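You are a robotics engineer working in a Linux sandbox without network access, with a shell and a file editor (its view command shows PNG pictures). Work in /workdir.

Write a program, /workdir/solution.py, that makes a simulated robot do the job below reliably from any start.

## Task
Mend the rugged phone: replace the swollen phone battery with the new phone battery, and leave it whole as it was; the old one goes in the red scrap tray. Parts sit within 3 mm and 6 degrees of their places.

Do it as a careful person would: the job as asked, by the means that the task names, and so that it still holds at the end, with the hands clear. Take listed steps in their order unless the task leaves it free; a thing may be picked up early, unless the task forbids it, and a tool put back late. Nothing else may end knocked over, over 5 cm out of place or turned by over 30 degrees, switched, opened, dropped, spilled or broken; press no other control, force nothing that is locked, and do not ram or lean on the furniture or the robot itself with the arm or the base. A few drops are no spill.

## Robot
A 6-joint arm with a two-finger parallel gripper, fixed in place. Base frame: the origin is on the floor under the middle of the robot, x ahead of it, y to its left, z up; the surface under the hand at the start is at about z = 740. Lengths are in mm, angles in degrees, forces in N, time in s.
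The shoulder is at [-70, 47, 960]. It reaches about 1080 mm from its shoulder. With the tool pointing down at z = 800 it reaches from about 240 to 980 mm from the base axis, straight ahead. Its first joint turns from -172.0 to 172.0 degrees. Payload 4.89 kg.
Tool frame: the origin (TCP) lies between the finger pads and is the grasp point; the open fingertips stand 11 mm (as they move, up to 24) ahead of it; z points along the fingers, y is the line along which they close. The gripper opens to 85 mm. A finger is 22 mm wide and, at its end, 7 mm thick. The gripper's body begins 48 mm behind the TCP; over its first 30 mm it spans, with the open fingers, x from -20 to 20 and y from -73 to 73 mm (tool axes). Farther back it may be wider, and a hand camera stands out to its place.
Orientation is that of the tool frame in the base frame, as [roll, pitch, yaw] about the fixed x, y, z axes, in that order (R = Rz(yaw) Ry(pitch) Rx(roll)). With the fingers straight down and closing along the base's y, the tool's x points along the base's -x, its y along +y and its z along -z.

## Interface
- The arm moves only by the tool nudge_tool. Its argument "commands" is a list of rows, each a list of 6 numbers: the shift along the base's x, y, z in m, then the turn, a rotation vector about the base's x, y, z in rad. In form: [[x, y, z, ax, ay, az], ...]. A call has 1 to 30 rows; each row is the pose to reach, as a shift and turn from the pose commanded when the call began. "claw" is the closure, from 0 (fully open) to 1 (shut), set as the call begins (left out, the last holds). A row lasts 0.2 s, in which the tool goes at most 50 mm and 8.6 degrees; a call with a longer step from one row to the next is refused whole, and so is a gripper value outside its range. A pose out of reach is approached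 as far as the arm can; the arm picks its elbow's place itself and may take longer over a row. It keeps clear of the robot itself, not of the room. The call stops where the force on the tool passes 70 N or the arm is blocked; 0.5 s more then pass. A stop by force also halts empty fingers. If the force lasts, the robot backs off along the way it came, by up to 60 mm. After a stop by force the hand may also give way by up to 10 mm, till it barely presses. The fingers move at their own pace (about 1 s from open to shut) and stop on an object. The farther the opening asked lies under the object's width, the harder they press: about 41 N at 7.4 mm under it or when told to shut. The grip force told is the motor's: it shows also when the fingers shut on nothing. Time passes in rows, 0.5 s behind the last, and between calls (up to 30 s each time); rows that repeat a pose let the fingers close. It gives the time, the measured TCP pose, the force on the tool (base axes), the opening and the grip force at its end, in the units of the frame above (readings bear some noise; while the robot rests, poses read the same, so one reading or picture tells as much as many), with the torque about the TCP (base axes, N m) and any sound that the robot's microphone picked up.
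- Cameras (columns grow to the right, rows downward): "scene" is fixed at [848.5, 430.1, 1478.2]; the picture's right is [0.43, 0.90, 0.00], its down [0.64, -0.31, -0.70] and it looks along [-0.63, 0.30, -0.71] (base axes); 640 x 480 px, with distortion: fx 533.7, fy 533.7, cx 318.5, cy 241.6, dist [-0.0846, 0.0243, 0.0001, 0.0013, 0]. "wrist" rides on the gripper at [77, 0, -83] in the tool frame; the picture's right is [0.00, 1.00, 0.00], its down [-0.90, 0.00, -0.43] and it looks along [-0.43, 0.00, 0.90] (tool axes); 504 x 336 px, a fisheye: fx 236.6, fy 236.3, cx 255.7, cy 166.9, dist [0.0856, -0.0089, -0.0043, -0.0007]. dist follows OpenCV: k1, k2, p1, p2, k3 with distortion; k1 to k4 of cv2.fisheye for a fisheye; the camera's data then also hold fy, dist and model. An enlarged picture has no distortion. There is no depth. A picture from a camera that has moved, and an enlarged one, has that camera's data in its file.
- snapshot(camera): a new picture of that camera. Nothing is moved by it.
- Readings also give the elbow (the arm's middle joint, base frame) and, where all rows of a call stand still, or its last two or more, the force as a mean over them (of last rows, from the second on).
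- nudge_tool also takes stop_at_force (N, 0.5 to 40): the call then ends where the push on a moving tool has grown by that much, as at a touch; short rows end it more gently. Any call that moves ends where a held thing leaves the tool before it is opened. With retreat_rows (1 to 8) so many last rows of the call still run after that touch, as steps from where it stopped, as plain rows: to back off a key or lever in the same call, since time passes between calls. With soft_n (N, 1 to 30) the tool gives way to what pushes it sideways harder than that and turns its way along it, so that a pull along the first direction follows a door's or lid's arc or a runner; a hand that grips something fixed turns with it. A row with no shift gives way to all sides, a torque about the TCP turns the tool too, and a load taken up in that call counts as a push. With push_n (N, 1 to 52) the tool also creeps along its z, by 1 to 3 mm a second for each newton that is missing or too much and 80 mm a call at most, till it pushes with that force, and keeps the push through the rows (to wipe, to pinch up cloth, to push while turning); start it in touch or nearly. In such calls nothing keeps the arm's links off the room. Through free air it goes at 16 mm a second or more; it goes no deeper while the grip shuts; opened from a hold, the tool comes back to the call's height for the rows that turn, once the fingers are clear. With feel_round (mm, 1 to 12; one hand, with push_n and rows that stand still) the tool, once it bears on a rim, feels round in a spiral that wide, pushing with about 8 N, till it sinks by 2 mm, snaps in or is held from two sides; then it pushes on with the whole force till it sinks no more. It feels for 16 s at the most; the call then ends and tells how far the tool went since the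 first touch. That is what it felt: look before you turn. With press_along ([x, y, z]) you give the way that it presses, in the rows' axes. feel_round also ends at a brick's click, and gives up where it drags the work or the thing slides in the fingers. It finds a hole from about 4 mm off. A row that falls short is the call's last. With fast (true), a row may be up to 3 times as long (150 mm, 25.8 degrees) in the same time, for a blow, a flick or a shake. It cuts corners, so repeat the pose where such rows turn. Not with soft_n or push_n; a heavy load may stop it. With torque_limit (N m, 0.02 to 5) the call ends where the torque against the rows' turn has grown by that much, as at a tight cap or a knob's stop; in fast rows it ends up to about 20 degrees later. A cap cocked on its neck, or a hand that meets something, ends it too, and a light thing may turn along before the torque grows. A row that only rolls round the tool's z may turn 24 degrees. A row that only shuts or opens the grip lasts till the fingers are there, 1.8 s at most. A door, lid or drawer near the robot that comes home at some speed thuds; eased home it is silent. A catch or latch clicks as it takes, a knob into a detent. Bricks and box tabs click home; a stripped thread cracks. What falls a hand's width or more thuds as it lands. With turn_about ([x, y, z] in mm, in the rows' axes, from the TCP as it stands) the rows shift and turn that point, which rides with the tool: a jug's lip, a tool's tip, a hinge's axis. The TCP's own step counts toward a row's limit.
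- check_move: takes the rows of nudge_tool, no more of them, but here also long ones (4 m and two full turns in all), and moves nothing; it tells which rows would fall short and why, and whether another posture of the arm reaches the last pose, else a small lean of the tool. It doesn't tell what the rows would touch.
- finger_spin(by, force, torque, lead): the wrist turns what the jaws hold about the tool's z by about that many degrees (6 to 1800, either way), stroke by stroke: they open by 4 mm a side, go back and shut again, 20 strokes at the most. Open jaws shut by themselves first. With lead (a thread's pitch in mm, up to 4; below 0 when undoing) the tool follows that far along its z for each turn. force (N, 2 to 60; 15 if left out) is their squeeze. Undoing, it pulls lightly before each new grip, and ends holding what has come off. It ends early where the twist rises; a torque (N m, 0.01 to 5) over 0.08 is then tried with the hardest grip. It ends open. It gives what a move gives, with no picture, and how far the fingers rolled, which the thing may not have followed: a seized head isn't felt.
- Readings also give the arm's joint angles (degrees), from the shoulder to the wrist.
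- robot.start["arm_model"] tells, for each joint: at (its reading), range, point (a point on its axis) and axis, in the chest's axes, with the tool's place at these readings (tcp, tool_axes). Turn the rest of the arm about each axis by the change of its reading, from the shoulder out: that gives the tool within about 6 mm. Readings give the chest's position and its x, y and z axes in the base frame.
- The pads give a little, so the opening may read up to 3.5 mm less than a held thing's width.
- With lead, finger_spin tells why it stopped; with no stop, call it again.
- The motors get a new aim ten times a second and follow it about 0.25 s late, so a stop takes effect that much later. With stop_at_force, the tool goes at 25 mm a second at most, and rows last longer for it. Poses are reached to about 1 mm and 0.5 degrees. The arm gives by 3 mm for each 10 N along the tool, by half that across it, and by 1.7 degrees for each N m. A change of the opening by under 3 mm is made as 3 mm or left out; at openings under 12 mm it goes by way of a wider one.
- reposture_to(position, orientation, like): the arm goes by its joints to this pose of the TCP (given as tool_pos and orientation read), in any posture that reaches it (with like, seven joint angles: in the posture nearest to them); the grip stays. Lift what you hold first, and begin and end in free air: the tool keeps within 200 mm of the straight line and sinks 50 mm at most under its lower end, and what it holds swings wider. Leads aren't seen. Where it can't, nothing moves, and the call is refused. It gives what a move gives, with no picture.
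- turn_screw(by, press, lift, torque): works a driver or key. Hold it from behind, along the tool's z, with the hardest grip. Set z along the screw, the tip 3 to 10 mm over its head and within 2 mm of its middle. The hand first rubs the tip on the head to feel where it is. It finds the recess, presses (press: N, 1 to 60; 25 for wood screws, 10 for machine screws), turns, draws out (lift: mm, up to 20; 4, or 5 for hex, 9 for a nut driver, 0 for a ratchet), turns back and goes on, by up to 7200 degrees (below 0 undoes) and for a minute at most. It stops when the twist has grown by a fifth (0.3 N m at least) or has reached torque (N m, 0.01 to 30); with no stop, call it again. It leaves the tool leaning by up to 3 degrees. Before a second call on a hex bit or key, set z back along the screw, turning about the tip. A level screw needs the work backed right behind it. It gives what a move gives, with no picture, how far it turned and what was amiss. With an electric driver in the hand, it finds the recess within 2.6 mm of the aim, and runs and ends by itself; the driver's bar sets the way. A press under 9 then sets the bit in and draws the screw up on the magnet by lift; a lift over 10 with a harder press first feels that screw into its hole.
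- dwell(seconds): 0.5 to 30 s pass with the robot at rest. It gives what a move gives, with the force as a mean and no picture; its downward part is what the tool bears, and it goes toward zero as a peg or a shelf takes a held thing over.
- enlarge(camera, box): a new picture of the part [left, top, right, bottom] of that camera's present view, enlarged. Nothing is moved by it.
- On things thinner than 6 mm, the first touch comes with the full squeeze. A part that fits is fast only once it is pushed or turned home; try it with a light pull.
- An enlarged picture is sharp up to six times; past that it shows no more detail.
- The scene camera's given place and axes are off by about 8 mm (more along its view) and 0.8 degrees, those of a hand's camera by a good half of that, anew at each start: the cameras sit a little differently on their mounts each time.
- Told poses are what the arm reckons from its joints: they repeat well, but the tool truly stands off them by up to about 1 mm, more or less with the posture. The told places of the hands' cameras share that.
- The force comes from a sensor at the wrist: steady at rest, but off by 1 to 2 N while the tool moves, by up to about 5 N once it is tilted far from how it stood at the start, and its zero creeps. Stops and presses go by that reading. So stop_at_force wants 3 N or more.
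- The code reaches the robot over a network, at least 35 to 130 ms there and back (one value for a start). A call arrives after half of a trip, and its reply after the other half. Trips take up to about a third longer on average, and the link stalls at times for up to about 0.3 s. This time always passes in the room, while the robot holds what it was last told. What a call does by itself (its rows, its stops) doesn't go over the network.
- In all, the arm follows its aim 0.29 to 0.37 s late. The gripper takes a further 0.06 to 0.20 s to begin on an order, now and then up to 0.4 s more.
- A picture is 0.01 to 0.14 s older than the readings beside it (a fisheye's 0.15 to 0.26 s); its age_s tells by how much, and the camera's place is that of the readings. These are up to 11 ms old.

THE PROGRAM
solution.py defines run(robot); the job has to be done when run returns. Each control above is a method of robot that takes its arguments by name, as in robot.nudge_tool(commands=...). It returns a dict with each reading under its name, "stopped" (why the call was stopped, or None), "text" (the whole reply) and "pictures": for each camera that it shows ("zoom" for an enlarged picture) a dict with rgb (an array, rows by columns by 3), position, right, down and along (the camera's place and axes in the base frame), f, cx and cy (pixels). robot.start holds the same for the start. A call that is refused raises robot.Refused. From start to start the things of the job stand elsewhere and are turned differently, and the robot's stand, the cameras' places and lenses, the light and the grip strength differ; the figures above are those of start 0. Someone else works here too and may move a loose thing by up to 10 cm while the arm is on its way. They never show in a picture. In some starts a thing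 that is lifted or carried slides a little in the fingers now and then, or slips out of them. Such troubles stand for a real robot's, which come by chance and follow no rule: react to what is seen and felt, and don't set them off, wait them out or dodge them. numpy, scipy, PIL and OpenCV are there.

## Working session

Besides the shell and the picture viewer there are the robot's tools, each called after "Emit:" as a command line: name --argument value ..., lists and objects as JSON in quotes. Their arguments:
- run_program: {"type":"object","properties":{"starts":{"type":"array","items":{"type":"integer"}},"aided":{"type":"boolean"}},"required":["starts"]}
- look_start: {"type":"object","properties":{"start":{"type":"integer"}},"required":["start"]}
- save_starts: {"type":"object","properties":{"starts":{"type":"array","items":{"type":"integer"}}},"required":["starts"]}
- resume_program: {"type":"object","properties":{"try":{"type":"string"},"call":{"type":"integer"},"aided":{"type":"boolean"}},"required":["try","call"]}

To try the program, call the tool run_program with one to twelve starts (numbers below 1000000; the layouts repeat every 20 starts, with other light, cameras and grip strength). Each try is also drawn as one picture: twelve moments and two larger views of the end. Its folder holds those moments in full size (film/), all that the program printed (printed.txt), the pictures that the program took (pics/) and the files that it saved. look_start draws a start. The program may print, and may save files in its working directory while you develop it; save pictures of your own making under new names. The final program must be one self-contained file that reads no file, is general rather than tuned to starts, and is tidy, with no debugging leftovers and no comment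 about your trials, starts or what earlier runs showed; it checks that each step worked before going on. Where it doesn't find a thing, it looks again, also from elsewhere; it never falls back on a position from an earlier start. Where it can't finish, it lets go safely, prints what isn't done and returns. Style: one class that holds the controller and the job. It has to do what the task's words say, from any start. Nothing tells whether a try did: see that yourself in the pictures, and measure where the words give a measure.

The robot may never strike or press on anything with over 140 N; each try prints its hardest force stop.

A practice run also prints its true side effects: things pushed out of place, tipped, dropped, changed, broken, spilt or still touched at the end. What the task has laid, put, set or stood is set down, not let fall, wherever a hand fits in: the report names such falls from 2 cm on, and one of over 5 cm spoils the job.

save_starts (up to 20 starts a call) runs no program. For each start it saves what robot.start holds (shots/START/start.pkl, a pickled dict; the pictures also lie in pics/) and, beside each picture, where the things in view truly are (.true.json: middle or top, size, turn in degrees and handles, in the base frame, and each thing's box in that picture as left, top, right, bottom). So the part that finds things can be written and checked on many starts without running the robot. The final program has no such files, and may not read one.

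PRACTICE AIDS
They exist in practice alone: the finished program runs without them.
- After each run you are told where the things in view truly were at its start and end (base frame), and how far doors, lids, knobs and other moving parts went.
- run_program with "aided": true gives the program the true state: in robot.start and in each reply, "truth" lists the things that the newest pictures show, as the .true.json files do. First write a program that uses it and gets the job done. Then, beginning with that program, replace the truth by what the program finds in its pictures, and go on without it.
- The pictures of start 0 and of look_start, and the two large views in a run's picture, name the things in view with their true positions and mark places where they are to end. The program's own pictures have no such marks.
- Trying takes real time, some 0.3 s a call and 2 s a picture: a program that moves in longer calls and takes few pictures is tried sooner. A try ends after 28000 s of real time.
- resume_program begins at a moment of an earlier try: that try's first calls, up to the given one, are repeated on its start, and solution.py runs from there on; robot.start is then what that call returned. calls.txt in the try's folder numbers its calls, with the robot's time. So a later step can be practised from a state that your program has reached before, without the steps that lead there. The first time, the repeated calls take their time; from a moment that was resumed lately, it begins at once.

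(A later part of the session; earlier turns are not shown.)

```bash
cd /workdir && cat src/job.py
```

```text
class PhoneRepair:
    """Drives the arm and swaps the phone's battery."""

    def __init__(self, robot):
        self.robot = robot
        self.reading = robot.start
        self.aim = self.tool()
        self.lens = between(self.tool(), camera_pose(robot.start["pictures"]["wrist"]))
        self.mount = np.eye(4)      # correction of the hand camera's told pose
        self.table = TABLE_GUESS
        self.phone = None           # middle of the phone's inside, x away from its camera end
        self.bench = None           # on the table under the phone, with the robot towards -y
        self.places = {}            # where each thing was last seen or left
        self.seats = {}             # where the phone's parts sat, by their x in the phone
        self.fallen = set()         # the parts that have slipped and not been seen since
        self.fitted = set()         # the parts that were pressed home
        self.spots = []             # free places on the table for the part at hand
        self.grip = None
        self.sounds = ""
        self.failures = []          # the holds that have failed in the present step
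        self.random = np.random.default_rng(0)

    # ----- The arm -----

    def tool(self):
        matrix = pose(self.reading["tool_pos"])
        matrix[:3, :3] = Rotation.from_euler("xyz", self.reading["orientation"], degrees=True).as_matrix()
        return matrix

    def wrist_angle(self, target):
        """About the last joint's angle at a pose, taken nearest to the middle of its range."""
        tool = self.tool()
        bearing = np.degrees(np.arctan2(target[1, 3], target[0, 3]) - np.arctan2(tool[1, 3], tool[0, 3]))
        return wrap(self.reading["joint angles"][-1] + bearing - yaw_of(target) + yaw_of(tool))

    def path(self, start, target, step, turn=8.0):
        """Poses along a straight line, turning the way that the wrist allows."""
        spin = wrap(yaw_of(target) - yaw_of(start))
        if abs(spin) > 20:
            spin += 360 * round((self.wrist_angle(start) - self.wrist_angle(target) - spin) / 360)
        lean = turn_of(between(level(yaw=spin) @ start, target))
        shift = target[:3, 3] - start[:3, 3]
        count = int(max(np.linalg.norm(shift) / step, (abs(spin) + np.linalg.norm(lean)) / turn)) + 1
        poses = []
        for share in np.arange(1, count + 1) / count:
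            poses.append(level(yaw=share * spin) @ start @ pose(turn=share * lean))
            poses[-1][:3, 3] = start[:3, 3] + share * shift
        return poses

    def rows(self, poses):
        return [np.r_[(p - self.aim)[:3, 3] / 1000, np.radians(turn_of(p @ np.linalg.inv(self.aim)))].tolist()
                for p in poses]

    def can_reach(self, targets):
        poses = [self.aim]
        for target in targets:
            poses += self.path(poses[-1], target, 500, 60)
        try:
            return "fall short" not in self.robot.check_move(commands=self.rows(poses[1:]))["text"]
        except self.robot.Refused:
            return False

    def nudge(self, poses, **options):
        """Runs one call through these poses and tells whether it was stopped."""
        self.reading = self.robot.nudge_tool(commands=self.rows(poses), **options)
        text, stopped = self.reading["text"], self.reading["stopped"] is not None
        short = "out of reach" in text or (not stopped and np.linalg.norm((self.tool() - poses[-1])[:3, 3]) > 20)
        self.aim = self.tool() if stopped or short else poses[-1]
        self.sounds += " ".join(line for line in text.splitlines() if line.startswith("heard"))
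        if self.grip and self.reading["opening"] < max(self.grip.hold.width - 4, self.grip.hold.shut + 1):
            self.fallen.add(self.grip.part.name)
            raise Setback(f"the {self.open_hand().name} slipped out of the fingers")
        if short:
            raise Setback("a pose was out of reach")
        return stopped

    def glide(self, target, step=40.0, rest=2, **options):
        """Moves in a straight line and tells whether it was stopped."""
        poses = self.path(self.aim, target, step)
        for first in range(0, len(poses), 20):
            if self.nudge(poses[first:first + 20] + poses[-1:] * (rest if first + 20 >= len(poses) else 0), **options):
                return True
        return False

    def move(self, target, **options):
        if self.glide(target, **options):
            raise Setback(f"a move was {self.reading['stopped']}")

    def feel(self, target, step=1.5, force=3.0):
        """Creeps towards the target and tells whether something was touched."""
        return self.glide(target, step=step, rest=1, stop_at_force=force)

    def settle(self, target):
        """Goes to a pose and trims off the sideways error that the joints' friction leaves."""
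        self.move(target, step=10)
        for _ in range(3):
            error = (target[:3, 3] - self.tool()[:3, 3]) * [1, 1, 0]
            if np.linalg.norm(error) < 0.5:
                break
            self.move(pose(0.7 * error) @ self.aim)

    def rise(self, z, step=25.0):
        if z > self.aim[2, 3] + 1:
            self.move(level(z=z - self.aim[2, 3]) @ self.aim, step=step, rest=0)

    def aloft(self, tool, grip=None):
        """The tool pose, raised if need be so that the hand and its load pass over everything on the table."""
        load = lowest(tool @ grip.in_hand, grip.part.corners) if grip else lowest(tool, finger_points(20)) - 15
        return level(z=max(0, self.table + CARRY_HEIGHT - min(load, lowest(tool, HAND)))) @ tool

    def travel(self, target, **options):
        """Goes up, across and down."""
        step, above = 15 if self.grip else 40, self.aloft(target, self.grip)
        self.rise(self.aloft(self.aim, self.grip)[2, 3], step)
        if above[2, 3] > target[2, 3] + 1:
            self.move(above, step=step, rest=0, **options)
        self.move(target, step=step, **options)

    def fingers(self, opening, rows=4):
        self.nudge([self.aim] * rows, claw=closure(opening))

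    def open_hand(self):
        """Opens the fingers a little and returns the part that they held."""
        grip, self.grip = self.grip, None
        self.places[grip.part.name] = self.tool() @ grip.in_hand
        self.fingers(grip.hold.width + PLAY - 1)
        return grip.part

    # ----- The cameras -----

    def look(self, point, radius, camera="wrist"):
        """An enlarged picture of what lies within `radius` of a point."""
        lens, on_hand = self.robot.start["pictures"][camera], camera == "wrist"
        ray = apply(np.linalg.inv(self.tool() @ self.lens @ self.mount if on_hand else camera_pose(lens)), point)
        angle = np.arctan2(np.hypot(*ray[:2]), ray[2])
        off_axis = angle * (1 + lens["dist"][0] * angle ** 2) if on_hand else np.tan(angle)
        centre = np.array([lens["cx"], lens["cy"]]) + lens["f"] * off_axis * unit(ray[:2])
        size = np.array(lens["rgb"].shape[1::-1])
        half = np.minimum(max(lens["f"] * np.arctan(radius / np.linalg.norm(ray)), 36), size / 2)
        centre = np.clip(centre, half, size - half)
        corners = [int(round(v)) for v in (*(centre - half), *(centre + half))]
        picture = self.robot.enlarge(camera=camera, box=corners)["pictures"]["zoom"]
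        told = camera_pose(picture)
        if on_hand:
            told[:3, 3] = self.tool()[:3, 3] - told[:3, :3] @ np.linalg.inv(self.lens)[:3, 3]
        return SimpleNamespace(rgb=np.asarray(picture["rgb"], np.float32), f=picture["f"], told=told,
                               centre=np.array([picture["cx"], picture["cy"]]), opening=self.reading["opening"],
                               camera=told @ self.mount if on_hand else told, tool=self.tool() if on_hand else None)

    def look_at(self, thing, place, margin, camera="wrist"):
        return self.look(apply(place, thing.middle + UP * thing.height / 2), thing.extent + margin, camera)

    def hover(self, place, height, ahead=0.0, opening=85.0):
        """Brings the hand, fingers down, `height` over the table above a place, but not close to the robot's body."""
        target = level(*place[:2, 3], self.table + height, yaw_of(place)) @ level(x=ahead) @ FINGERS_DOWN
        target[:2, 3] *= max(1.0, np.interp(height, [100, 230], [330, 445]) / np.linalg.norm(target[:2, 3]))
        self.travel(target, claw=closure(opening))

    def upright(self, place, limit=90):
        """The level frame at a place, turned round if the wrist would else be twisted past `limit`."""
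        frame = level(*place[:3, 3], yaw_of(place))
        return frame if abs(self.wrist_angle(frame @ FINGERS_DOWN)) <= limit else frame @ level(yaw=180)

    def recognise(self, thing, centre, half, height=0.0, camera="wrist"):
        """Searches around a point for a thing that lies about level, and confirms it in a closer picture."""
        view = self.look(np.r_[centre[:2], self.table], half + thing.extent, camera)
        for guess in level_fits(view, thing, level(*centre[:2], self.table + height), half)[:3]:
            found = identify([self.look_at(thing, guess.place, 15, camera)], thing, thing.marks, guess.place, ROUGHLY)
            if found.score > SURE:
                return found.place
        return None

    # ----- Getting to know the phone -----

    def find_phone(self):
        """Finds the closed phone with the scene camera, else with the hand's, staying above the leaflet."""
        scene = camera_pose(self.robot.start["pictures"]["scene"])
        centre = scene[:3, 3] + scene[:3, 2] * (self.table - scene[2, 3]) / scene[2, 2]
        self.rise(self.table + 320)
        bearing = np.degrees(np.arctan2(centre[1], centre[0]))
        for offset in (0, -28, 28, -56, 56):
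            hint = self.recognise(COVER, centre, 550, PHONE_FLOOR, "scene")
            spots = [] if hint is None else [(self.upright(hint), 70)]
            for spot, half in spots + [(level(yaw=bearing + offset) @ level(x=580), 250)]:
                self.hover(spot, 320)
                place = self.recognise(COVER, spot[:3, 3], half, PHONE_FLOOR)
                if place is not None:
                    return level(*place[:3, 3], yaw_of(place))
        raise Setback("the phone wasn't found")

    def calibrate(self):
        """Views the phone from several sides and feels its height; that gives its pose and the camera's mounting."""
        lid = self.find_phone()
        facing = 0 if np.linalg.inv(lid)[1, 3] < 0 else 180
        sightings = []
        for yaw, height, ahead in ((0, 200, -100), (0, 200, 50), (90, 130, 10),
                                   (180, 130, 10), (180, 200, 30), (0, 110, 10)):
            self.hover(lid @ level(yaw=facing + yaw), height, ahead)
            view = self.look_at(COVER, lid, 28)
            for guess in level_fits(view, COVER, lid, 45)[:1]:
                found = fit([view], COVER.marks, guess.place, ANYHOW, 3)
                sightings += found.sightings if found.score > SURE else []
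        if len(sightings) < 5:
            raise Setback("the phone wasn't seen well enough")
        _, lid = adjust(sightings, lid, 100)
        self.hover(lid @ level(yaw=facing), lid[2, 3] - self.table + COVER.height + 50, opening=14)
        if not self.feel(level(z=-55) @ self.aim, step=2.5):
            raise Setback("the phone's cover wasn't felt")
        lid[2, 3] = self.tool()[2, 3] - fingertip(self.reading["opening"]) - COVER.height
        self.mount, self.phone = adjust(sightings, lid, 0.001)
        self.bench = self.phone @ level(z=-PHONE_FLOOR, yaw=facing)
        self.table = self.bench[2, 3]
        self.places = {part.name: self.seat(part) for part in (COVER, SHIELD, PLUG, OLD_BATTERY)}
        self.places[JIG.name] = self.bench
        return True

    def seat(self, part):
        return self.seats.get(part.seat, self.phone @ level(x=part.seat))

    def is_seated(self, part, place, slack=1.0):
        offset = between(self.seat(part), place)
        return np.linalg.norm(offset[:3, 3]) < 1.6 * slack and np.linalg.norm(turn_of(offset)) < 2.5 * slack

    # ----- Finding things -----

    def known(self, but=None):
        return [(thing, self.places[thing.name]) for thing in THINGS if thing.name in self.places and thing is not but]

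    def room(self, points, but=None):
        """How far points are from the table and from the things on it; negative inside them."""
        distances = [distance_to(*known, points) for known in self.known(but)]
        return np.min([points[..., 2] - self.table, *distances], axis=0)

    def support(self, thing, place):
        """The height at which a thing rests if it lies flat on the table, the jig, the phone or the tray."""
        column = np.r_[place[:2, 3], self.table] + np.arange(30.0)[:, None] * UP
        inside = [distance_to(*known, column + 0.5 * UP) < 0 for known in self.known(thing)
                  if known[0] is JIG or known[0] is TRAY]
        return self.table + np.any(inside, axis=0).sum()

    def lies_flat(self, thing, place, slack=0.5):
        return tilt_of(place) < min(2 * slack, 6) and abs(place[2, 3] - self.support(thing, place)) < slack

    def measure(self, thing, guess):
        """The pose of a thing that lies flat near `guess`, seen from close above, or None."""
        if guess is None:
            return None
        guess = level(*guess[:2, 3], self.support(thing, guess), yaw_of(guess))
        height = guess[2, 3] - self.table + thing.height + 30 + 0.6 * thing.extent
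        self.hover(self.upright(guess, self.twist_limit(thing)), max(height, 75), ahead=10)
        views = [self.look_at(thing, guess, 14)]
        flat = identify(views, thing, thing.marks, guess, LYING, 5)
        loose = fit(views, thing.marks, flat.place, ANYHOW, 1.5)
        offset = between(flat.place, loose.place)
        if flat.score > SURE and (flat.score > loose.score - 0.15 or (abs(offset[2, 3]) < 1.5 and tilt_of(offset) < 3)):
            return level(*flat.place[:2, 3], guess[2, 3], yaw_of(flat.place))
        return None

    def scan(self, thing, x, y, yaw=0):
        """The pose of a thing that lies flat in the wider surroundings of a point of the bench, or None."""
        spot = self.bench @ level(x, min(y, 90), 0, yaw)
        self.hover(spot, 230, ahead=20)
        return self.measure(thing, self.recognise(thing, spot[:3, 3], 170))

    def survey(self, thing, x, y, half):
        """The pose of a part that has fallen within `half` of a point of the bench, seen from three sides, or None."""
        centre, views = apply(self.bench, (x, y, 15)), []
        for dx, dy in ((-25, 0), (-25, -110), (-125, 0)):
            self.hover(self.bench @ level(x + dx, min(y, 65) + dy), 135, ahead=77)
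            views.append(self.look(centre, max(half, 45) + thing.extent))
        for found in fallen_fits(views, thing, centre, half, lambda points: self.room(points, thing))[:1]:
            if found.score > (0.5 if thing.lettering else SURE):
                flat = self.measure(thing, found.place) if self.lies_flat(thing, found.place, 1.3) else None
                return found.place if flat is None else flat
        return None

    def searches(self, thing):
        """Yields what each look for a thing finds: at its last place, around that, and all over the bench."""
        known = thing.name in self.places
        last = self.places[thing.name] if known else self.recognise(thing, self.bench[:3, 3], 450, camera="scene")
        x, y, _ = (0, 0, 0) if last is None else between(self.bench, last)[:3, 3]
        may_have_fallen = known and thing is not TRAY
        if known and thing.name not in self.fallen and self.lies_flat(thing, last, 7):
            yield self.measure(thing, last)
            yield self.scan(thing, x, y)
        for half in (70, 25) if may_have_fallen else ():
            yield self.survey(thing, x, y, half)
        for yaw in (0, 90):
            for spot in [(x, y), *grid((0, -190, 190), (20, -170))]:
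                yield self.scan(thing, *spot, yaw)
        for pitch, half in ((110, 65), (45, 25)) if may_have_fallen else ():
            for dx, dy in grid((0, -pitch, pitch), (0, -pitch, pitch))[1:]:
                yield self.survey(thing, x + dx, y + dy, half)

    def observe(self, thing):
        """Returns a thing's pose, searching for it if it has moved."""
        for place in self.searches(thing):
            if place is not None:
                self.places[thing.name] = place
                self.fallen.discard(thing.name)
                return place
        raise Setback(f"the {thing.name} wasn't found")

    def free_spots(self, part):
        """The barest places for a part on the table in front of the phone, the best first."""
        cell, span = 2.0, (260, 160)
        need = 2 * (((part.high - part.low)[1::-1] / 2 + (30, 22)) / cell).astype(int) + 1
        points, costs = [], []
        for x in (0, -170, 170):
            frame = self.bench @ level(x, -180)
            self.hover(frame, 260, ahead=20)
            free = bare_table(self.look(frame[:3, 3], 330), frame, span, cell)
            cells = apply(frame, grid(*(np.arange(-s, s + 1, cell) for s in span), [0]))
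            for known in self.known():
                free &= gap_to(*known, cells).reshape(free.shape) > 0
            clutter = 1 - cv2.blur(np.float32(free), need[::-1].tolist(), borderType=cv2.BORDER_CONSTANT).ravel()
            points.append(cells)
            costs.append(np.linalg.norm(cells - apply(self.bench, (*part.parking, 0)), axis=1) + 3e4 * clutter +
                         10 * np.maximum(390 - np.linalg.norm(cells[:, :2], axis=1), 0))
            if costs[-1].min() < 200:
                break
        points, costs, spots = np.vstack(points), np.concatenate(costs), []
        for _ in range(3):
            spots.append(level(*points[costs.argmin()], yaw_of(self.phone)))
            costs[np.linalg.norm(points - spots[-1][:3, 3], axis=1) < 60] = np.inf
        return spots

    # ----- Choosing a grip -----

    @staticmethod
    def twist_limit(thing):
        return 140 if thing.snaps else 90

    def fitting_grip(self, part, place):
        """The grip from straight above with which a part is fitted, or None if it doesn't lie flat and free."""
        pinch, (x, tip) = part.holds[0], part.grip
        frame = self.upright(place @ level(x, 0, tip), self.twist_limit(part))
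        tool = frame @ level(z=fingertip(pinch.width)) @ FINGERS_DOWN
        free = self.room(apply(tool, finger_points(pinch.width)), part).min() > 0.9
        if self.lies_flat(part, place) and (free or self.is_seated(part, place, 2.5)):
            return grip_on(part, pinch, tool, place)
        return None

    def hand_room(self, tool, part):
        """How far the hand's body, camera and wrist stay from the things, the leaflet and the arm's own links."""
        points = apply(tool, HAND)
        _, y, z = apply(np.linalg.inv(self.bench), points).T
        leaflet = 0.8 * (max(80, between(self.bench, tool)[1, 3] + 50) + 0.73 * z - y)
        inward = tool[:2, 2] @ unit(tool[:2, 3])
        return min(self.room(points, part).min(), leaflet.min(), 100 * (0.75 - inward))

    def turned(self, grip, stance, spot):
        """The tool poses at which a gripped part stands on a spot; it is best laid along it, with little twist."""
        def cost(tool):
            across = abs((tool @ grip.in_hand)[:3, 1] @ spot[:3, 0])
            return 2 * across + abs(self.wrist_angle(tool) - 40) / 180

        tools = [standing(grip, level(yaw=yaw_of(spot) + yaw) @ stance, spot) for yaw in (0, 90, 180, 270)]
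        return sorted((tool for tool in tools if abs(self.wrist_angle(tool)) < 155), key=cost)

    def plan_transfer(self, part, place, spot):
        """A grip on a part, however it lies, and the tool pose that stands it on a spot as upright as can be.
        After a failure, other holds and directions are preferred."""
        grip = self.fitting_grip(part, place)
        if grip:
            return grip, self.turned(grip, FINGERS_DOWN, spot)[0]
        variety = functools.cache(lambda *direction: self.random.normal(0, 0.35 * len(self.failures)))
        options = []
        for pinch, tool, cost in grasps(part, place):
            room, twist = self.room(apply(tool, finger_points(pinch.width))).min(), abs(self.wrist_angle(tool))
            if room > -1.5 and twist < 155 and self.hand_room(tool, part) > 4:
                cost += 0.6 * max(2 - room, 0) + 4 * max(0.4 - room, 0) + twist / 250
                cost += 2 * sum(failed is pinch for failed in self.failures) + variety(*np.round(tool[:3, 2], 2))
                grip = grip_on(part, pinch, tool, place)
                options += [(cost + extra, tool, grip, stance) for stance, extra in stances(grip, tool)]
        tried = set()
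        for _, tool, grip, stance in sorted(options, key=lambda option: option[0]):
            for goal in self.turned(grip, stance, spot)[:2]:
                kind = tuple(np.round(np.r_[turn_of(tool), turn_of(goal)] / 5))
                if kind not in tried and len(tried) < 60 and self.hand_room(goal, part) > 4:
                    tried.add(kind)
                    if self.can_reach([self.aloft(tool), tool, self.aloft(tool, grip), self.aloft(goal, grip), goal]):
                        return grip, goal
        raise Setback(f"there is no way to take the {part.name}")

    # ----- Handling parts -----

    def pick(self, grip, place):
        """Closes the fingers on a part; tells whether they got as deep as they should."""
        part, width = grip.part, grip.hold.width
        if self.is_seated(part, place):
            self.seats.setdefault(part.seat, level(*place[:3, 3], yaw_of(self.phone)))
        grasp = place @ np.linalg.inv(grip.in_hand)
        back = unit(UP - grasp[:3, 1] * grasp[2, 1])
        depth = (apply(place, part.corners) @ back).max() - (apply(grasp, finger_points(width)) @ back).min() + 6
        self.travel(pose(depth * back) @ grasp, claw=closure(width + PLAY))
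        self.settle(pose(depth * back) @ grasp)
        self.feel(pose(-depth * back) @ self.aim, step=3, force=4)
        short = (self.tool() - grasp)[:3, 3] @ back
        if short > 3:
            raise Setback(f"the fingers found no room beside the {part.name}")
        self.fitted.discard(part.name)
        self.fingers(grip.hold.shut, rows=5)
        if abs(self.reading["opening"] - width) > min(3.5, width - grip.hold.shut - 1.5):
            self.fingers(width + PLAY)
            raise Setback(f"the fingers didn't close on the {part.name}")
        centred, grip.in_hand = grip.in_hand[1, 3], between(self.tool(), place)
        grip.in_hand[1, 3] = centred
        self.grip = grip
        return short < 1.5

    def lift(self):
        self.move(level(z=10) @ self.aim, step=2, rest=0)

    def release(self):
        part = self.open_hand()
        self.move(level(z=part.height + 5) @ self.aim, step=6, rest=0)

    def set_down(self, tool, spots):
        """Lowers the held part, with the tool turned as given, onto one spot after another; tells if one was free."""
        for spot in spots:
            goal = standing(self.grip, tool, spot)
            self.travel(self.aloft(goal, self.grip))
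            if not self.feel(level(z=10) @ goal, step=5, force=4):
                self.feel(level(z=-8) @ goal)
            if self.tool()[2, 3] < goal[2, 3] + 8.5:
                return True
        return False

    def transfer(self, part, place, spots):
        grip, goal = self.plan_transfer(part, place, spots[0])
        self.failures.append(grip.hold)
        self.pick(grip, place)
        self.lift()
        if not self.set_down(goal, spots):
            raise Setback(f"no place was free for the {part.name}")
        self.release()
        self.failures.pop()

    def check_grip(self, spread, reach):
        """Measures where the held part sits in the fingers, also if it has slid; tells whether it was made out."""
        part, expected = self.grip.part, self.tool() @ self.grip.in_hand
        views = [self.look_at(part, expected, 10)]
        found = fit(views, part.marks, expected, spread, reach)
        slid = max((fit(views, part.marks, expected @ pose(slide), CARRIED, 1.5) for slide in SLIDES),
                   key=lambda result: result.score)
        if slid.score > found.score + 0.1:
            found = fit(views, part.marks, slid.place, SLID, 1.5)
        if found.score > SURE:
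            self.grip.in_hand = between(self.tool(), found.place)
        return found.score > SURE

    def tool_for(self, place):
        return place @ np.linalg.inv(self.grip.in_hand)

    def height_over(self, seat):
        return between(seat, self.tool() @ self.grip.in_hand)[2, 3]

    def press(self, force):
        """Pushes down till the wrist reads that force or a catch snaps."""
        for _ in range(6):
            missing = force - self.reading["wrist_force"][2]
            if missing < 2 or "snap" in self.sounds:
                break
            self.glide(level(z=-min(missing / 2.6, 4)) @ self.aim, step=1.5)

    def insert(self):
        """Lowers the held part into its seat, feeling about for it, and presses it home."""
        part, seat = self.grip.part, self.seat(self.grip.part)
        self.travel(self.tool_for(level(z=14) @ seat))
        for tries, (dx, dy) in enumerate(((0, 0), (0, 0), (0.8, 0), (-0.8, 0), (0, 0.8), (0, -0.8))):
            if not self.check_grip(CARRIED, 1.5) and tries:
                raise Setback(f"the {part.name} has shifted in the fingers")
            self.settle(self.tool_for(seat @ level(dx, dy, 6)))
            self.sounds, rest = "", self.reading["wrist_force"][2]
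            self.feel(level(z=-9) @ self.aim, step=1)
            self.press(rest + 8)
            if self.height_over(seat) < (2.3 if part.snaps else 1.6):
                if part.snaps:
                    self.press(rest + 40)
                if not part.snaps or "snap" in self.sounds:
                    self.move(level(z=self.tool()[2, 3] - 0.7 - self.aim[2, 3]) @ self.aim, step=5, rest=1)
                    self.fitted.add(part.name)
                    return self.release()
            self.move(self.tool_for(level(z=12) @ seat), step=4)
        raise Setback(f"the {part.name} didn't go in")

    # ----- The job. Each step looks first: it returns True if its work is done, and else does it. -----

    def take_out(self, part):
        place = self.observe(part)
        if self.lies_flat(part, place) and place[2, 3] < self.table + 1:
            return True
        return self.transfer(part, place, self.spots)

    def scrap(self, part):
        tray = self.observe(TRAY)
        place = self.observe(part)
        if self.lies_flat(part, place, 3) and gap_to(TRAY, tray, apply(place, part.corners)).max() < 0:
            return True
        return self.transfer(part, place, [tray @ level(z=TRAY_FLOOR)])

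    def put_in(self, part):
        place = self.observe(part)
        if part.name in self.fitted and self.is_seated(part, place):
            return True
        grip = self.fitting_grip(part, place)
        if grip is None:
            return self.transfer(part, place, self.spots)
        deep = self.pick(grip, place)
        self.check_grip(HELD, 3)
        self.lift()
        if not deep:
            raise Setback(f"the {part.name} sits too low in the fingers")
        return self.insert()

    def let_go(self):
        """Stands whatever is held on the table, or else on what lies there."""
        if self.grip:
            self.set_down(self.aim, self.spots)
            self.release()
            self.spots = []

    def persist(self, step, *parts):
        """Repeats a step till it finds its work done."""
        self.failures, self.spots = [], []
        for _ in range(16):
            try:
                self.let_go()
                for part in parts:
                    self.spots = self.spots or self.free_spots(part)
                if step(*parts):
                    return
            except (Setback, self.robot.Refused) as setback:
                print(f"Trying again: {setback}.")
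                self.spots = self.spots if self.grip else []
        raise Setback("a step kept failing")

    def run(self):
        steps = [("find the phone", self.calibrate),
                 ("take off the back cover", self.take_out, COVER),
                 ("take off the connector shield", self.take_out, SHIELD),
                 ("unplug the battery connector", self.take_out, PLUG),
                 ("put the swollen battery in the scrap tray", self.scrap, OLD_BATTERY),
                 ("put in the new battery", self.put_in, NEW_BATTERY),
                 ("plug in the battery connector", self.put_in, PLUG),
                 ("fit the connector shield", self.put_in, SHIELD),
                 ("fit the back cover", self.put_in, COVER),
                 ("see that the swollen battery is still in the tray", self.scrap, OLD_BATTERY)]
        try:
            while steps:
                self.persist(*steps[0][1:])
                print(f"Done: {steps.pop(0)[0]}.")
        except Setback as trouble:
            print(f"Stopped: {trouble}. Not done: {'; '.join(step[0] for step in steps)}.")
        try:
            self.let_go()
            self.rise(self.table + 140)
        except (Setback, self.robot.Refused) as trouble:
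            print(f"The hand isn't clear: {trouble}.")


def run(robot):
    PhoneRepair(robot).run()
```

```bash
cd /workdir && head -c 9000 runs/022_start117/log.txt; ls runs | tail -20
```

```text
  > calibrate
    #1 t2 [450.6, 284.0, 1060.1, -0.0, 0.0, -0.0] err [0.0, -0.1, 0.1] F [-0.1, 0.4, -0.3] op 85.2 0.0 j6 19.9  
  > recognise back cover
      fit back cover marks pic [0] 10 score 1.00 [351.17, 698.22, 762.23, 0.01, 0.03, 0.31]
      fit back cover marks pic [0] 10 score 0.57 [379.53, 698.36, 763.18, 0.01, -0.04, -179.22]
      fit back cover marks pic [0] 10 score 0.48 [568.89, 922.11, 761.89, -0.04, -0.02, 15.58]
      fit back cover marks pic [0] 10 score 0.46 [324.75, 698.83, 761.73, -0.0, -0.0, -0.7]
      fit back cover marks pic [0] 10 score 0.30 [435.76, 705.36, 761.46, -0.01, 0.02, -172.97]
      fit back cover marks pic [1] 10 score 1.00 [352.69, 697.76, 764.92, 0.12, 0.02, 0.14]
    #4 t6 [352.4, 697.6, 1059.7, -0.0, 0.0, -0.0] err [-0.3, -0.2, -0.3] F [0.5, 0.3, -0.2] op 85.2 0.1 j6 57.0  
  > recognise back cover
      fit back cover marks pic [2] 10 score 1.00 [355.91, 694.14, 769.48, -0.01, 0.07, 0.03]
      fit back cover marks pic [2] 10 score 0.43 [330.06, 694.12, 768.89, -0.01, -0.03, 0.04]
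      fit back cover marks pic [2] 10 score 0.47 [380.75, 694.14, 768.95, -0.01, -0.04, -179.99]
      fit back cover marks pic [2] 10 score 0.08 [292.93, 702.79, 762.39, -0.01, -0.01, -8.55]
      fit back cover marks pic [2] 10 score 0.18 [313.78, 735.18, 761.74, 0.01, -0.01, -89.84]
      fit back cover marks pic [3] 10 score 1.00 [355.81, 694.19, 769.7, -0.01, 0.19, 0.04]
    #7 t8 [255.6, 693.9, 940.2, -0.0, 0.0, -0.0] err [-0.2, -0.2, 0.2] F [0.3, 0.3, 0.1] op 85.2 0.0 j6 63.5  
      fit back cover marks pic [4] 10 score 1.00 [355.76, 693.96, 769.68, 0.02, 0.06, 0.04]
      fit back cover marks pic [4] 10 score 0.53 [324.73, 693.94, 769.81, 0.01, 0.02, 0.04]
      fit back cover marks pic [4] 10 score 0.41 [396.02, 694.0, 769.79, 0.02, 0.01, -179.95]
      fit back cover marks pic [4] 10 score 0.07 [403.34, 743.86, 771.69, -0.02, 0.03, 81.45]
      fit back cover marks pic [4] 10 score 0.25 [398.47, 643.76, 768.82, -0.01, -0.03, 89.92]
      fit back cover marks pic [4] 10 score 1.00 [355.71, 693.97, 769.72, 0.05, 0.09, 0.04]
    #9 t11 [405.7, 694.0, 940.1, -0.0, 0.0, -0.0] err [-0.1, -0.2, 0.1] F [-0.2, 0.0, -0.2] op 85.2 0.1 j6 53.5  
      fit back cover marks pic [5] 10 score 1.00 [355.82, 693.71, 769.55, -0.03, 0.05, 0.05]
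      fit back cover marks pic [5] 10 score 0.47 [330.62, 693.7, 769.98, -0.0, -0.0, 0.05]
      fit back cover marks pic [5] 10 score 0.08 [393.5, 688.97, 770.1, -0.0, -0.0, 173.22]
      fit back cover marks pic [5] 10 score 0.18 [313.64, 724.86, 769.15, 0.01, 0.02, -89.89]
      fit back cover marks pic [5] 10 score 0.03 [400.8, 738.29, 770.24, -0.01, 0.01, 81.36]
      fit back cover marks pic [5] 10 score 1.00 [355.81, 693.69, 769.55, -0.11, 0.1, 0.05]
    #11 t14 [355.7, 703.8, 869.9, -0.0, 0.2, 90.1] err [-0.1, -0.4, -0.1] F [-0.1, -0.1, -0.1] op 85.2 0.1 j6 -33.0  
      fit back cover marks pic [6] 10 score 1.00 [361.49, 690.65, 769.49, -0.05, -0.0, 0.08]
      fit back cover marks pic [6] 10 score 0.46 [386.46, 691.61, 768.42, 0.1, -0.05, -179.54]
      fit back cover marks pic [6] 10 score 0.37 [335.32, 692.72, 766.27, -0.03, -0.02, -0.19]
      fit back cover marks pic [6] 10 score 0.16 [403.83, 732.42, 768.61, 0.0, -0.03, -89.91]
      fit back cover marks pic [6] 10 score 0.08 [339.47, 645.71, 769.37, 0.02, 0.02, -8.11]
      fit back cover marks pic [6] 10 score 1.00 [361.49, 690.64, 769.51, -0.13, -0.0, 0.08]
    #13 t18 [345.5, 693.8, 869.8, -0.0, 0.1, -179.8] err [-0.3, -0.4, -0.2] F [-0.2, 0.6, -0.5] op 85.2 0.0 j6 -122.8  
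      fit back cover marks pic [7] 10 score 1.00 [364.72, 696.22, 769.52, -0.1, -0.15, 0.04]
      fit back cover marks pic [7] 10 score 0.37 [398.48, 696.24, 769.76, -0.0, 0.03, -179.94]
      fit back cover marks pic [7] 10 score 0.43 [340.82, 696.18, 769.65, -0.02, -0.04, 0.05]
      fit back cover marks pic [7] 10 score 0.19 [319.56, 651.62, 769.55, 0.0, 0.01, -118.8]
      fit back cover marks pic [7] 10 score 0.16 [347.37, 654.12, 769.94, 0.02, -0.02, -90.12]
      fit back cover marks pic [7] 10 score 1.00 [364.71, 696.19, 769.56, -0.28, -0.21, 0.05]
    #15 t20 [326.3, 694.1, 940.3, -0.0, 0.1, -179.9] err [0.5, -0.1, 0.3] F [0.4, 0.3, -0.1] op 85.2 0.0 j6 -121.5  
      fit back cover marks pic [8] 10 score 1.00 [364.92, 696.1, 769.52, -0.08, -0.12, 0.04]
      fit back cover marks pic [8] 10 score 0.37 [405.26, 696.14, 769.81, 0.0, 0.02, -179.93]
      fit back cover marks pic [8] 10 score 0.43 [340.53, 696.05, 769.79, -0.01, -0.0, 0.06]
      fit back cover marks pic [8] 10 score 0.13 [319.77, 648.55, 768.66, 0.02, 0.01, -118.92]
      fit back cover marks pic [8] 10 score 0.16 [349.41, 653.63, 772.35, -0.03, 0.03, -89.51]
      fit back cover marks pic [8] 10 score 1.00 [364.92, 696.06, 769.56, -0.26, -0.22, 0.05]
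    #17 t25 [360.5, 694.1, 862.2, 0.1, 0.2, 23.6] err [-0.1, -0.1, 0.5] F [-0.2, 0.5, -0.1] op 85.2 0.1 j6 32.7  
    #18 t27 [365.7, 694.4, 850.4, 0.1, 0.2, -0.1] err [-0.1, 0.2, 0.4] F [-0.2, 0.0, 0.3] op 85.2 0.1 j6 56.1  
      fit back cover marks pic [9] 10 score 1.00 [355.84, 693.69, 769.58, -0.0, 0.07, 0.07]
      fit back cover marks pic [9] 10 score 0.46 [330.19, 693.67, 769.73, 0.0, 0.01, 0.05]
      fit back cover marks pic [9] 10 score 0.40 [396.56, 693.73, 769.69, 0.02, 0.03, -179.91]
      fit back cover marks pic [9] 10 score 0.10 [403.41, 742.49, 770.34, -0.01, 0.03, 81.55]
      fit back cover marks pic [9] 10 score 0.19 [313.64, 726.84, 767.54, 0.01, -0.04, -89.93]
      fit back cover marks pic [9] 10 score 1.00 [355.84, 693.69, 769.59, 0.01, 0.12, 0.07]
    #20 t28 [360.6, 694.4, 846.9, 0.0, 0.2, -0.1] err [0.3, -0.5, -0.2] F [0.1, 0.2, -0.2] op 14.4 0.0 j6 56.4  
    #21 t32 [360.5, 694.6, 813.5, 0.0, 0.2, -0.1] err [0.0, 0.0, 0.0] F [-0.3, -0.2, 0.8] op 14.4 0.1 j6 56.4 stopped in row 16: the force on the tool changed by as much as was asked; the commanded po 
  CALIB mount [1.57, 0.88, 8.32, -0.04, -0.11, 0.04] phone [360.35, 694.94, 762.5, 0.0, 0.0, -0.03]
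Done: find the phone.
  > free_spots back cover
    #22 t33 [0.35, -0.14, 58.1, 0.1, 0.2, -0.07] err [0.2, 0.2, 0.1] F [0.3, -0.1, -0.4] op 14.4 0.1 j6 56.4  
    #23 t36 [20.06, -179.73, 237.7, 0.0, -0.1, 0.03] err [0.1, 0.3, -0.3] F [0.2, 0.3, -0.3] op 85.2 0.0 j6 45.4  
  SPOTS [[0.0, -260.0], [32.0, -208.0], [-60.0, -262.0]]
  > observe back cover
  > measure back cover
    #25 t38 [9.45, -0.14, 108.2, -0.1, -0.1, 0.03] err [-0.5, -0.1, -0.3] F [-0.1, -0.1, -0.1] op 85.2 0.0 j6 55.9  
      fit back cover marks pic [11] 0.15 score 1.00 [-0.1, 0.01, -0.01, -0.0, 0.0, -0.04]
      fit back cover marks pic [11] 10 score 1.00 [-0.1, -0.0, -0.1, -0.08, 0.06, -0.04]
  MEASURE back cover [-0.1, 0.01, 0.0, 0.0, 0.0, -0.04]
  > plan_transfer back cover
  PLAN 0s back cover axis 1 grasp [-0.1, 0.01, 40.11, -0.0, -0.0, -0.04] room 1.0 goal [0.0, -260.0, 18.11, 0.0, -0.0, -0.0] part [0.0, -260.0, -22.0, 0.0, 0.0, -0.0]
  > pick
    #27 t40 [-0.25, -0.34, 58.5, 0.0, -0.1, 0.03] err [-0.1, -0.3, 0.5] F [0.3, 0.1, -0.1] op 44.1 0.1 j6 56.5  
    #28 t42 [-0.15, -0.14, 56.4, 0.0, -0.1, 0.03] err [-0.0, -0.1, 0.3] F [0.0, 0.2, -0.3] op 44.1 0.0 j6 56.5  
    #29 t43 [-0.15, -0.14, 56.4, 0.0, -0.1, 0.03] err [-0.0, -0.1, 0.3] F [-0.2, 0.1, -0.4] op 44.1 0.0 j6 56.5  
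    #30 t45 [-0.05, -0.54, 39.9, 0.0, -0.1, 0.03] err [0.1, -0.5, -0.2] F [0.1, -0.6, -0.1] op 44.1 0.2 j6 56.5  
    #31 t47 [-0.05, -0.04, 40.2, 0.1, -0.1, 0.03] err [0.1, -0.0, 0.1] F [-0.1, -0.3, 0.5] op 34.8 34.6 j6 56.5  
    #32 t49 [-0.15, 0.16, 50.6, 0.0, -0.1, 0.03] err [-0.0, 0.2, 0.5] F [0.4, 0.0, -1.3] op 34.8 34.9 j6 56.5  heard: pop
  > set_down
    #33 t50 [-0.15, 0.16, 59.5, 0.0, -0.1, 0.03] err [-0.0, 0.2, 0.1] F [0.2, -0.1, -0.9] op 34.8 34.8 j6 56.5  
    #34 t55 [-0.2, -260.04, 59.7, 0.0, -0.1, 0.03] err [-0.3, -0.0, 0.3] F [0.0, 0.4, -0.9] op 34.8 34.7 j6 40.8  
    #35 t57 [-0.2, -260.14, 28.4, 0.0, -0.1, 0.03] err [-0.3, -0.1, 0.0] F [-0.3, 0.1, -0.2] op 34.8 35.3 j6 40.8  
    #36 t60 [0.3, -259.64, 18.2, 0.1, -0.1, 0.03] err [0.0, 0.0, 0.0] F [0.3, 0.0, 0.3] op 34.8 34.7 j6 40.7 stopped in row 11: the force on the tool changed by as much as was asked; the commanded po 
  > release
    #37 t62 [0.3, -259.64, 18.3, 0.1, -0.1, 0.03] err [0.0, 0.0, 0.1] F [0.4, 0.0, -0.3] op 43.5 0.2 j6 40.7  
    #38 t64 [-0.2, -260.24, 50.1, 0.1, -0.1, 0.03] err [-0.5, -0.6, -0.1] F [0.1, 0.0, -0.7] op 43.5 0.1 j6 40.7  
  > observe back cover
  > measure back cover
    #39 t65 [0.0, -260.04, 58.0, 0.1, -0.2, 0.03] err [-0.3, -0.4, -0.1] F [0.0, -0.1, -0.6] op 43.5 0.0 j6 40.7  
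    #40 t66 [9.0, -259.94, 86.1, 0.2, -0.2, 0.03] err [-1.2, -0.4, -0.4] F [0.1, 0.1, -0.3] op 85.2 0.1 j6 40.1  
      fit back cover marks pic [12] 0.15 score 1.00 [0.4, -259.73, -22.02, -0.0, 0.0, 0.01]
      fit back cover marks pic [12] 10 score 1.00 [0.43, -259.73, -22.4, -0.06, 0.01, 0.0]
  MEASURE back cover [0.4, -259.73, -22.0, 0.0, 0.0, 0.01]
Done: take off the back cover.
  > free_spots connector sh021_start104
021_start105
021_start106
021_start107
021_start108
021_start109
021_start110
021_start111
022_start106
022_start107
022_start112
022_start113
022_start114
022_start115
022_start116
022_start117
022_start118
022_start119
022_start126
022_start127
```

```bash
cd /workdir && grep -n "Done: unplug" runs/022_start117/log.txt; awk '/Done: unplug/{f=1} f' runs/022_start117/log.txt | cut -c1-420 | head -70; cat runs/022_start117/printed.txt | head -40
```

```text
179:Done: unplug the battery connector.
Done: unplug the battery connector.
  > free_spots swollen battery
    #86 t134 [35.12, -114.22, 58.2, 0.3, -0.0, 0.03] err [0.3, 0.0, 0.2] F [0.0, 0.2, -1.1] op 85.2 0.0 j6 48.4  
    #87 t136 [19.96, -179.93, 238.3, 0.3, -0.0, 0.03] err [-0.0, 0.1, 0.3] F [-0.1, 0.0, -1.0] op 85.2 0.2 j6 45.3  
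  SPOTS [[110.0, -116.0], [140.0, -168.0], [170.0, -114.0]]
  > observe scrap tray
  > recognise scrap tray
      fit scrap tray marks pic [20] 10 score 1.00 [216.71, 19.01, -19.44, 0.0, -0.0, 0.17]
      fit scrap tray marks pic [20] 10 score 0.50 [44.15, 1.35, -22.46, -0.0, -0.0, 0.12]
      fit scrap tray marks pic [20] 10 score 0.50 [-22.03, 0.84, -21.71, 0.0, -0.0, 0.23]
      fit scrap tray marks pic [20] 10 score 0.42 [14.17, -240.41, -22.71, -0.0, 0.0, 0.29]
      fit scrap tray marks pic [20] 10 score 0.33 [251.99, 19.69, -21.78, -0.0, 0.0, -0.05]
      fit scrap tray marks pic [21] 10 score 1.00 [217.4, 18.68, -19.62, 0.01, 0.01, 0.16]
    #91 t139 [234.14, 14.8, 208.3, 0.2, -0.2, 0.03] err [0.0, 0.0, 0.0] F [0.2, 0.0, -0.9] op 85.2 0.0 j6 44.4  out of reach, approached as far as the arm can: row 8 (row 8: joint 3 at its end (1 is at the shoulder); short by 6.0 mm and 0.0 degrees)
Trying again: a pose was out of reach.
  > free_spots swollen battery
    #92 t142 [19.06, -180.13, 237.7, 0.1, 0.0, 0.03] err [-0.9, -0.1, -0.3] F [0.2, 0.3, -0.7] op 85.2 0.1 j6 45.4  
  SPOTS [[110.0, -116.0], [140.0, -168.0], [170.0, -114.0]]
  > observe scrap tray
  > recognise scrap tray
      fit scrap tray marks pic [23] 10 score 1.00 [216.71, 18.99, -19.44, 0.0, -0.0, 0.16]
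      fit scrap tray marks pic [23] 10 score 0.47 [44.19, 1.35, -22.46, -0.0, -0.0, 0.16]
      fit scrap tray marks pic [23] 10 score 0.49 [-21.99, 0.76, -21.72, 0.0, -0.0, 0.27]
      fit scrap tray marks pic [23] 10 score 0.42 [13.37, -240.41, -22.61, -0.0, 0.0, 0.32]
      fit scrap tray marks pic [23] 10 score 0.33 [251.99, 19.68, -21.79, -0.0, 0.0, -0.03]
      fit scrap tray marks pic [24] 10 score 1.00 [217.4, 18.68, -19.62, 0.01, 0.01, 0.16]
    #96 t145 [232.74, 15.1, 208.0, 0.1, -0.1, 0.03] err [0.0, 0.0, 0.0] F [0.3, -0.2, -0.7] op 85.2 0.0 j6 44.4  out of reach, approached as far as the arm can: row 8 (row 8: joint 3 at its end (1 is at the shoulder); short by 6.0 mm and 0.0 degrees)
Trying again: a pose was out of reach.
  > free_spots swollen battery
    #97 t148 [20.16, -180.33, 237.8, 0.1, 0.0, 0.03] err [0.2, -0.3, -0.2] F [0.3, 0.1, -0.6] op 85.2 0.1 j6 45.3  
  SPOTS [[112.0, -114.0], [140.0, -168.0], [172.0, -114.0]]
  > observe scrap tray
  > recognise scrap tray
      fit scrap tray marks pic [26] 10 score 1.00 [216.71, 19.01, -19.42, 0.0, -0.0, 0.17]
      fit scrap tray marks pic [26] 10 score 0.49 [44.15, 1.39, -22.46, -0.0, -0.0, 0.07]
      fit scrap tray marks pic [26] 10 score 0.49 [-21.96, 0.87, -21.71, 0.0, 0.0, 0.32]
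      fit scrap tray marks pic [26] 10 score 0.41 [14.33, -240.41, -22.73, -0.0, 0.0, 0.31]
      fit scrap tray marks pic [26] 10 score 0.33 [251.99, 19.7, -21.78, -0.0, 0.0, -0.03]
      fit scrap tray marks pic [27] 10 score 1.00 [217.39, 18.68, -19.64, 0.01, 0.0, 0.16]
    #101 t151 [233.14, 14.5, 207.6, 0.1, 0.0, 0.03] err [0.0, 0.0, 0.0] F [0.2, 0.5, -1.0] op 85.2 0.0 j6 44.4  out of reach, approached as far as the arm can: row 8 (row 8: joint 3 at its end (1 is at the shoulder); short by 6.0 mm and 0.0 degrees)
Trying again: a pose was out of reach.
  > free_spots swollen battery
    #102 t154 [20.16, -180.33, 238.5, 0.1, 0.0, 0.03] err [0.2, -0.3, 0.5] F [0.5, 0.4, -0.6] op 85.2 0.0 j6 45.3  
  SPOTS [[110.0, -116.0], [140.0, -168.0], [170.0, -114.0]]
  > observe scrap tray
  > recognise scrap tray
      fit scrap tray marks pic [29] 10 score 1.00 [216.72, 19.0, -19.42, 0.0, -0.0, 0.18]
      fit scrap tray marks pic [29] 10 score 0.50 [44.12, 1.37, -22.45, -0.0, -0.0, 0.19]
      fit scrap tray marks pic [29] 10 score 0.49 [-22.02, 0.8, -21.71, 0.0, -0.0, 0.31]
      fit scrap tray marks pic [29] 10 score 0.42 [14.33, -240.42, -22.73, -0.0, 0.0, 0.31]
      fit scrap tray marks pic [29] 10 score 0.33 [251.99, 19.7, -21.78, -0.0, 0.0, -0.04]
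      fit scrap tray marks pic [30] 10 score 1.00 [217.39, 18.68, -19.64, 0.01, 0.01, 0.16]
    #106 t156 [233.44, 14.6, 208.8, 0.2, -0.1, 0.03] err [0.0, 0.0, 0.0] F [-0.1, 0.3, -0.8] op 85.2 0.2 j6 44.4  out of reach, approached as far as the arm can: row 8 (row 8: joint 3 at its end (1 is at the shoulder); short by 6.0 mm and 0.0 degrees)
Trying again: a pose was out of reach.
  > free_spots swollen battery
    #107 t159 [20.36, -180.03, 237.8, 0.2, -0.2, 0.03] err [0.4, -0.0, -0.2] F [0.4, 0.3, -0.5] op 85.2 0.0 j6 45.4  
  SPOTS [[110.0, -116.0], [140.0, -168.0], [170.0, -114.0]]
  > observe scrap tray
  > recognise scrap tray
      fit scrap tray marks pic [32] 10 score 1.00 [216.72, 19.0, -19.45, 0.0, -0.0, 0.17]
      fit scrap tray marks pic [32] 10 score 0.50 [44.19, 1.28, -22.47, -0.0, -0.0, 0.16]
      fit scrap tray marks pic [32] 10 score 0.49 [-22.0, 0.74, -21.72, 0.0, 0.0, 0.29]
      fit scrap tray marks pic [32] 10 score 0.42 [14.43, -240.42, -22.74, -0.0, 0.0, 0.29]
      fit scrap tray marks pic [32] 10 score 0.33 [251.99, 19.7, -21.78, -0.0, 0.0, -0.03]
      fit scrap tray marks pic [33] 10 score 1.00 [217.39, 18.68, -19.65, 0.01, 0.01, 0.16]
    #111 t162 [233.84, 14.8, 208.1, 0.2, -0.2, 0.03] err [0.0, 0.0, 0.0] F [0.0, -0.1, -1.1] op 85.2 0.1 j6 44.4  out of reach, approached as far as the arm can: row 8 (row 8: joint 3 at its end (1 is at the shoulder); short by 6.0 mm and 0.0 degrees)
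Trying again: a pose was out of reach.
  > free_spots swollen battery
    #112 t165 [19.16, -180.23, 237.5, 0.1, 0.0, 0.03] err [-0.8, -0.2, -0.5] F [0.5, 0.2, -0.7] op 85.2 0.1 j6 45.4  
  SPOTS [[110.0, -116.0], [140.0, -168.0], [170.0, -114.0]]
Trying again: a pose was out of reach.
Trying again: a pose was out of reach.
Trying again: a pose was out of reach.
Trying again: a pose was out of reach.
Trying again: a pose was out of reach.
Trying again: a pose was out of reach.
Trying again: a pose was out of reach.
Trying again: a pose was out of reach.
Trying again: a pose was out of reach.
Trying again: a pose was out of reach.
Trying again: a pose was out of reach.
Trying again: a pose was out of reach.
Trying again: a pose was out of reach.
Trying again: a pose was out of reach.
Trying again: a pose was out of reach.
Trying again: a pose was out of reach.
Stopped: a step kept failing. Not done: put the swollen battery in the scrap tray; put in the new battery; plug in the battery connector; fit the connector shield; fit the back cover; see that the swollen battery is still in the tray.
```

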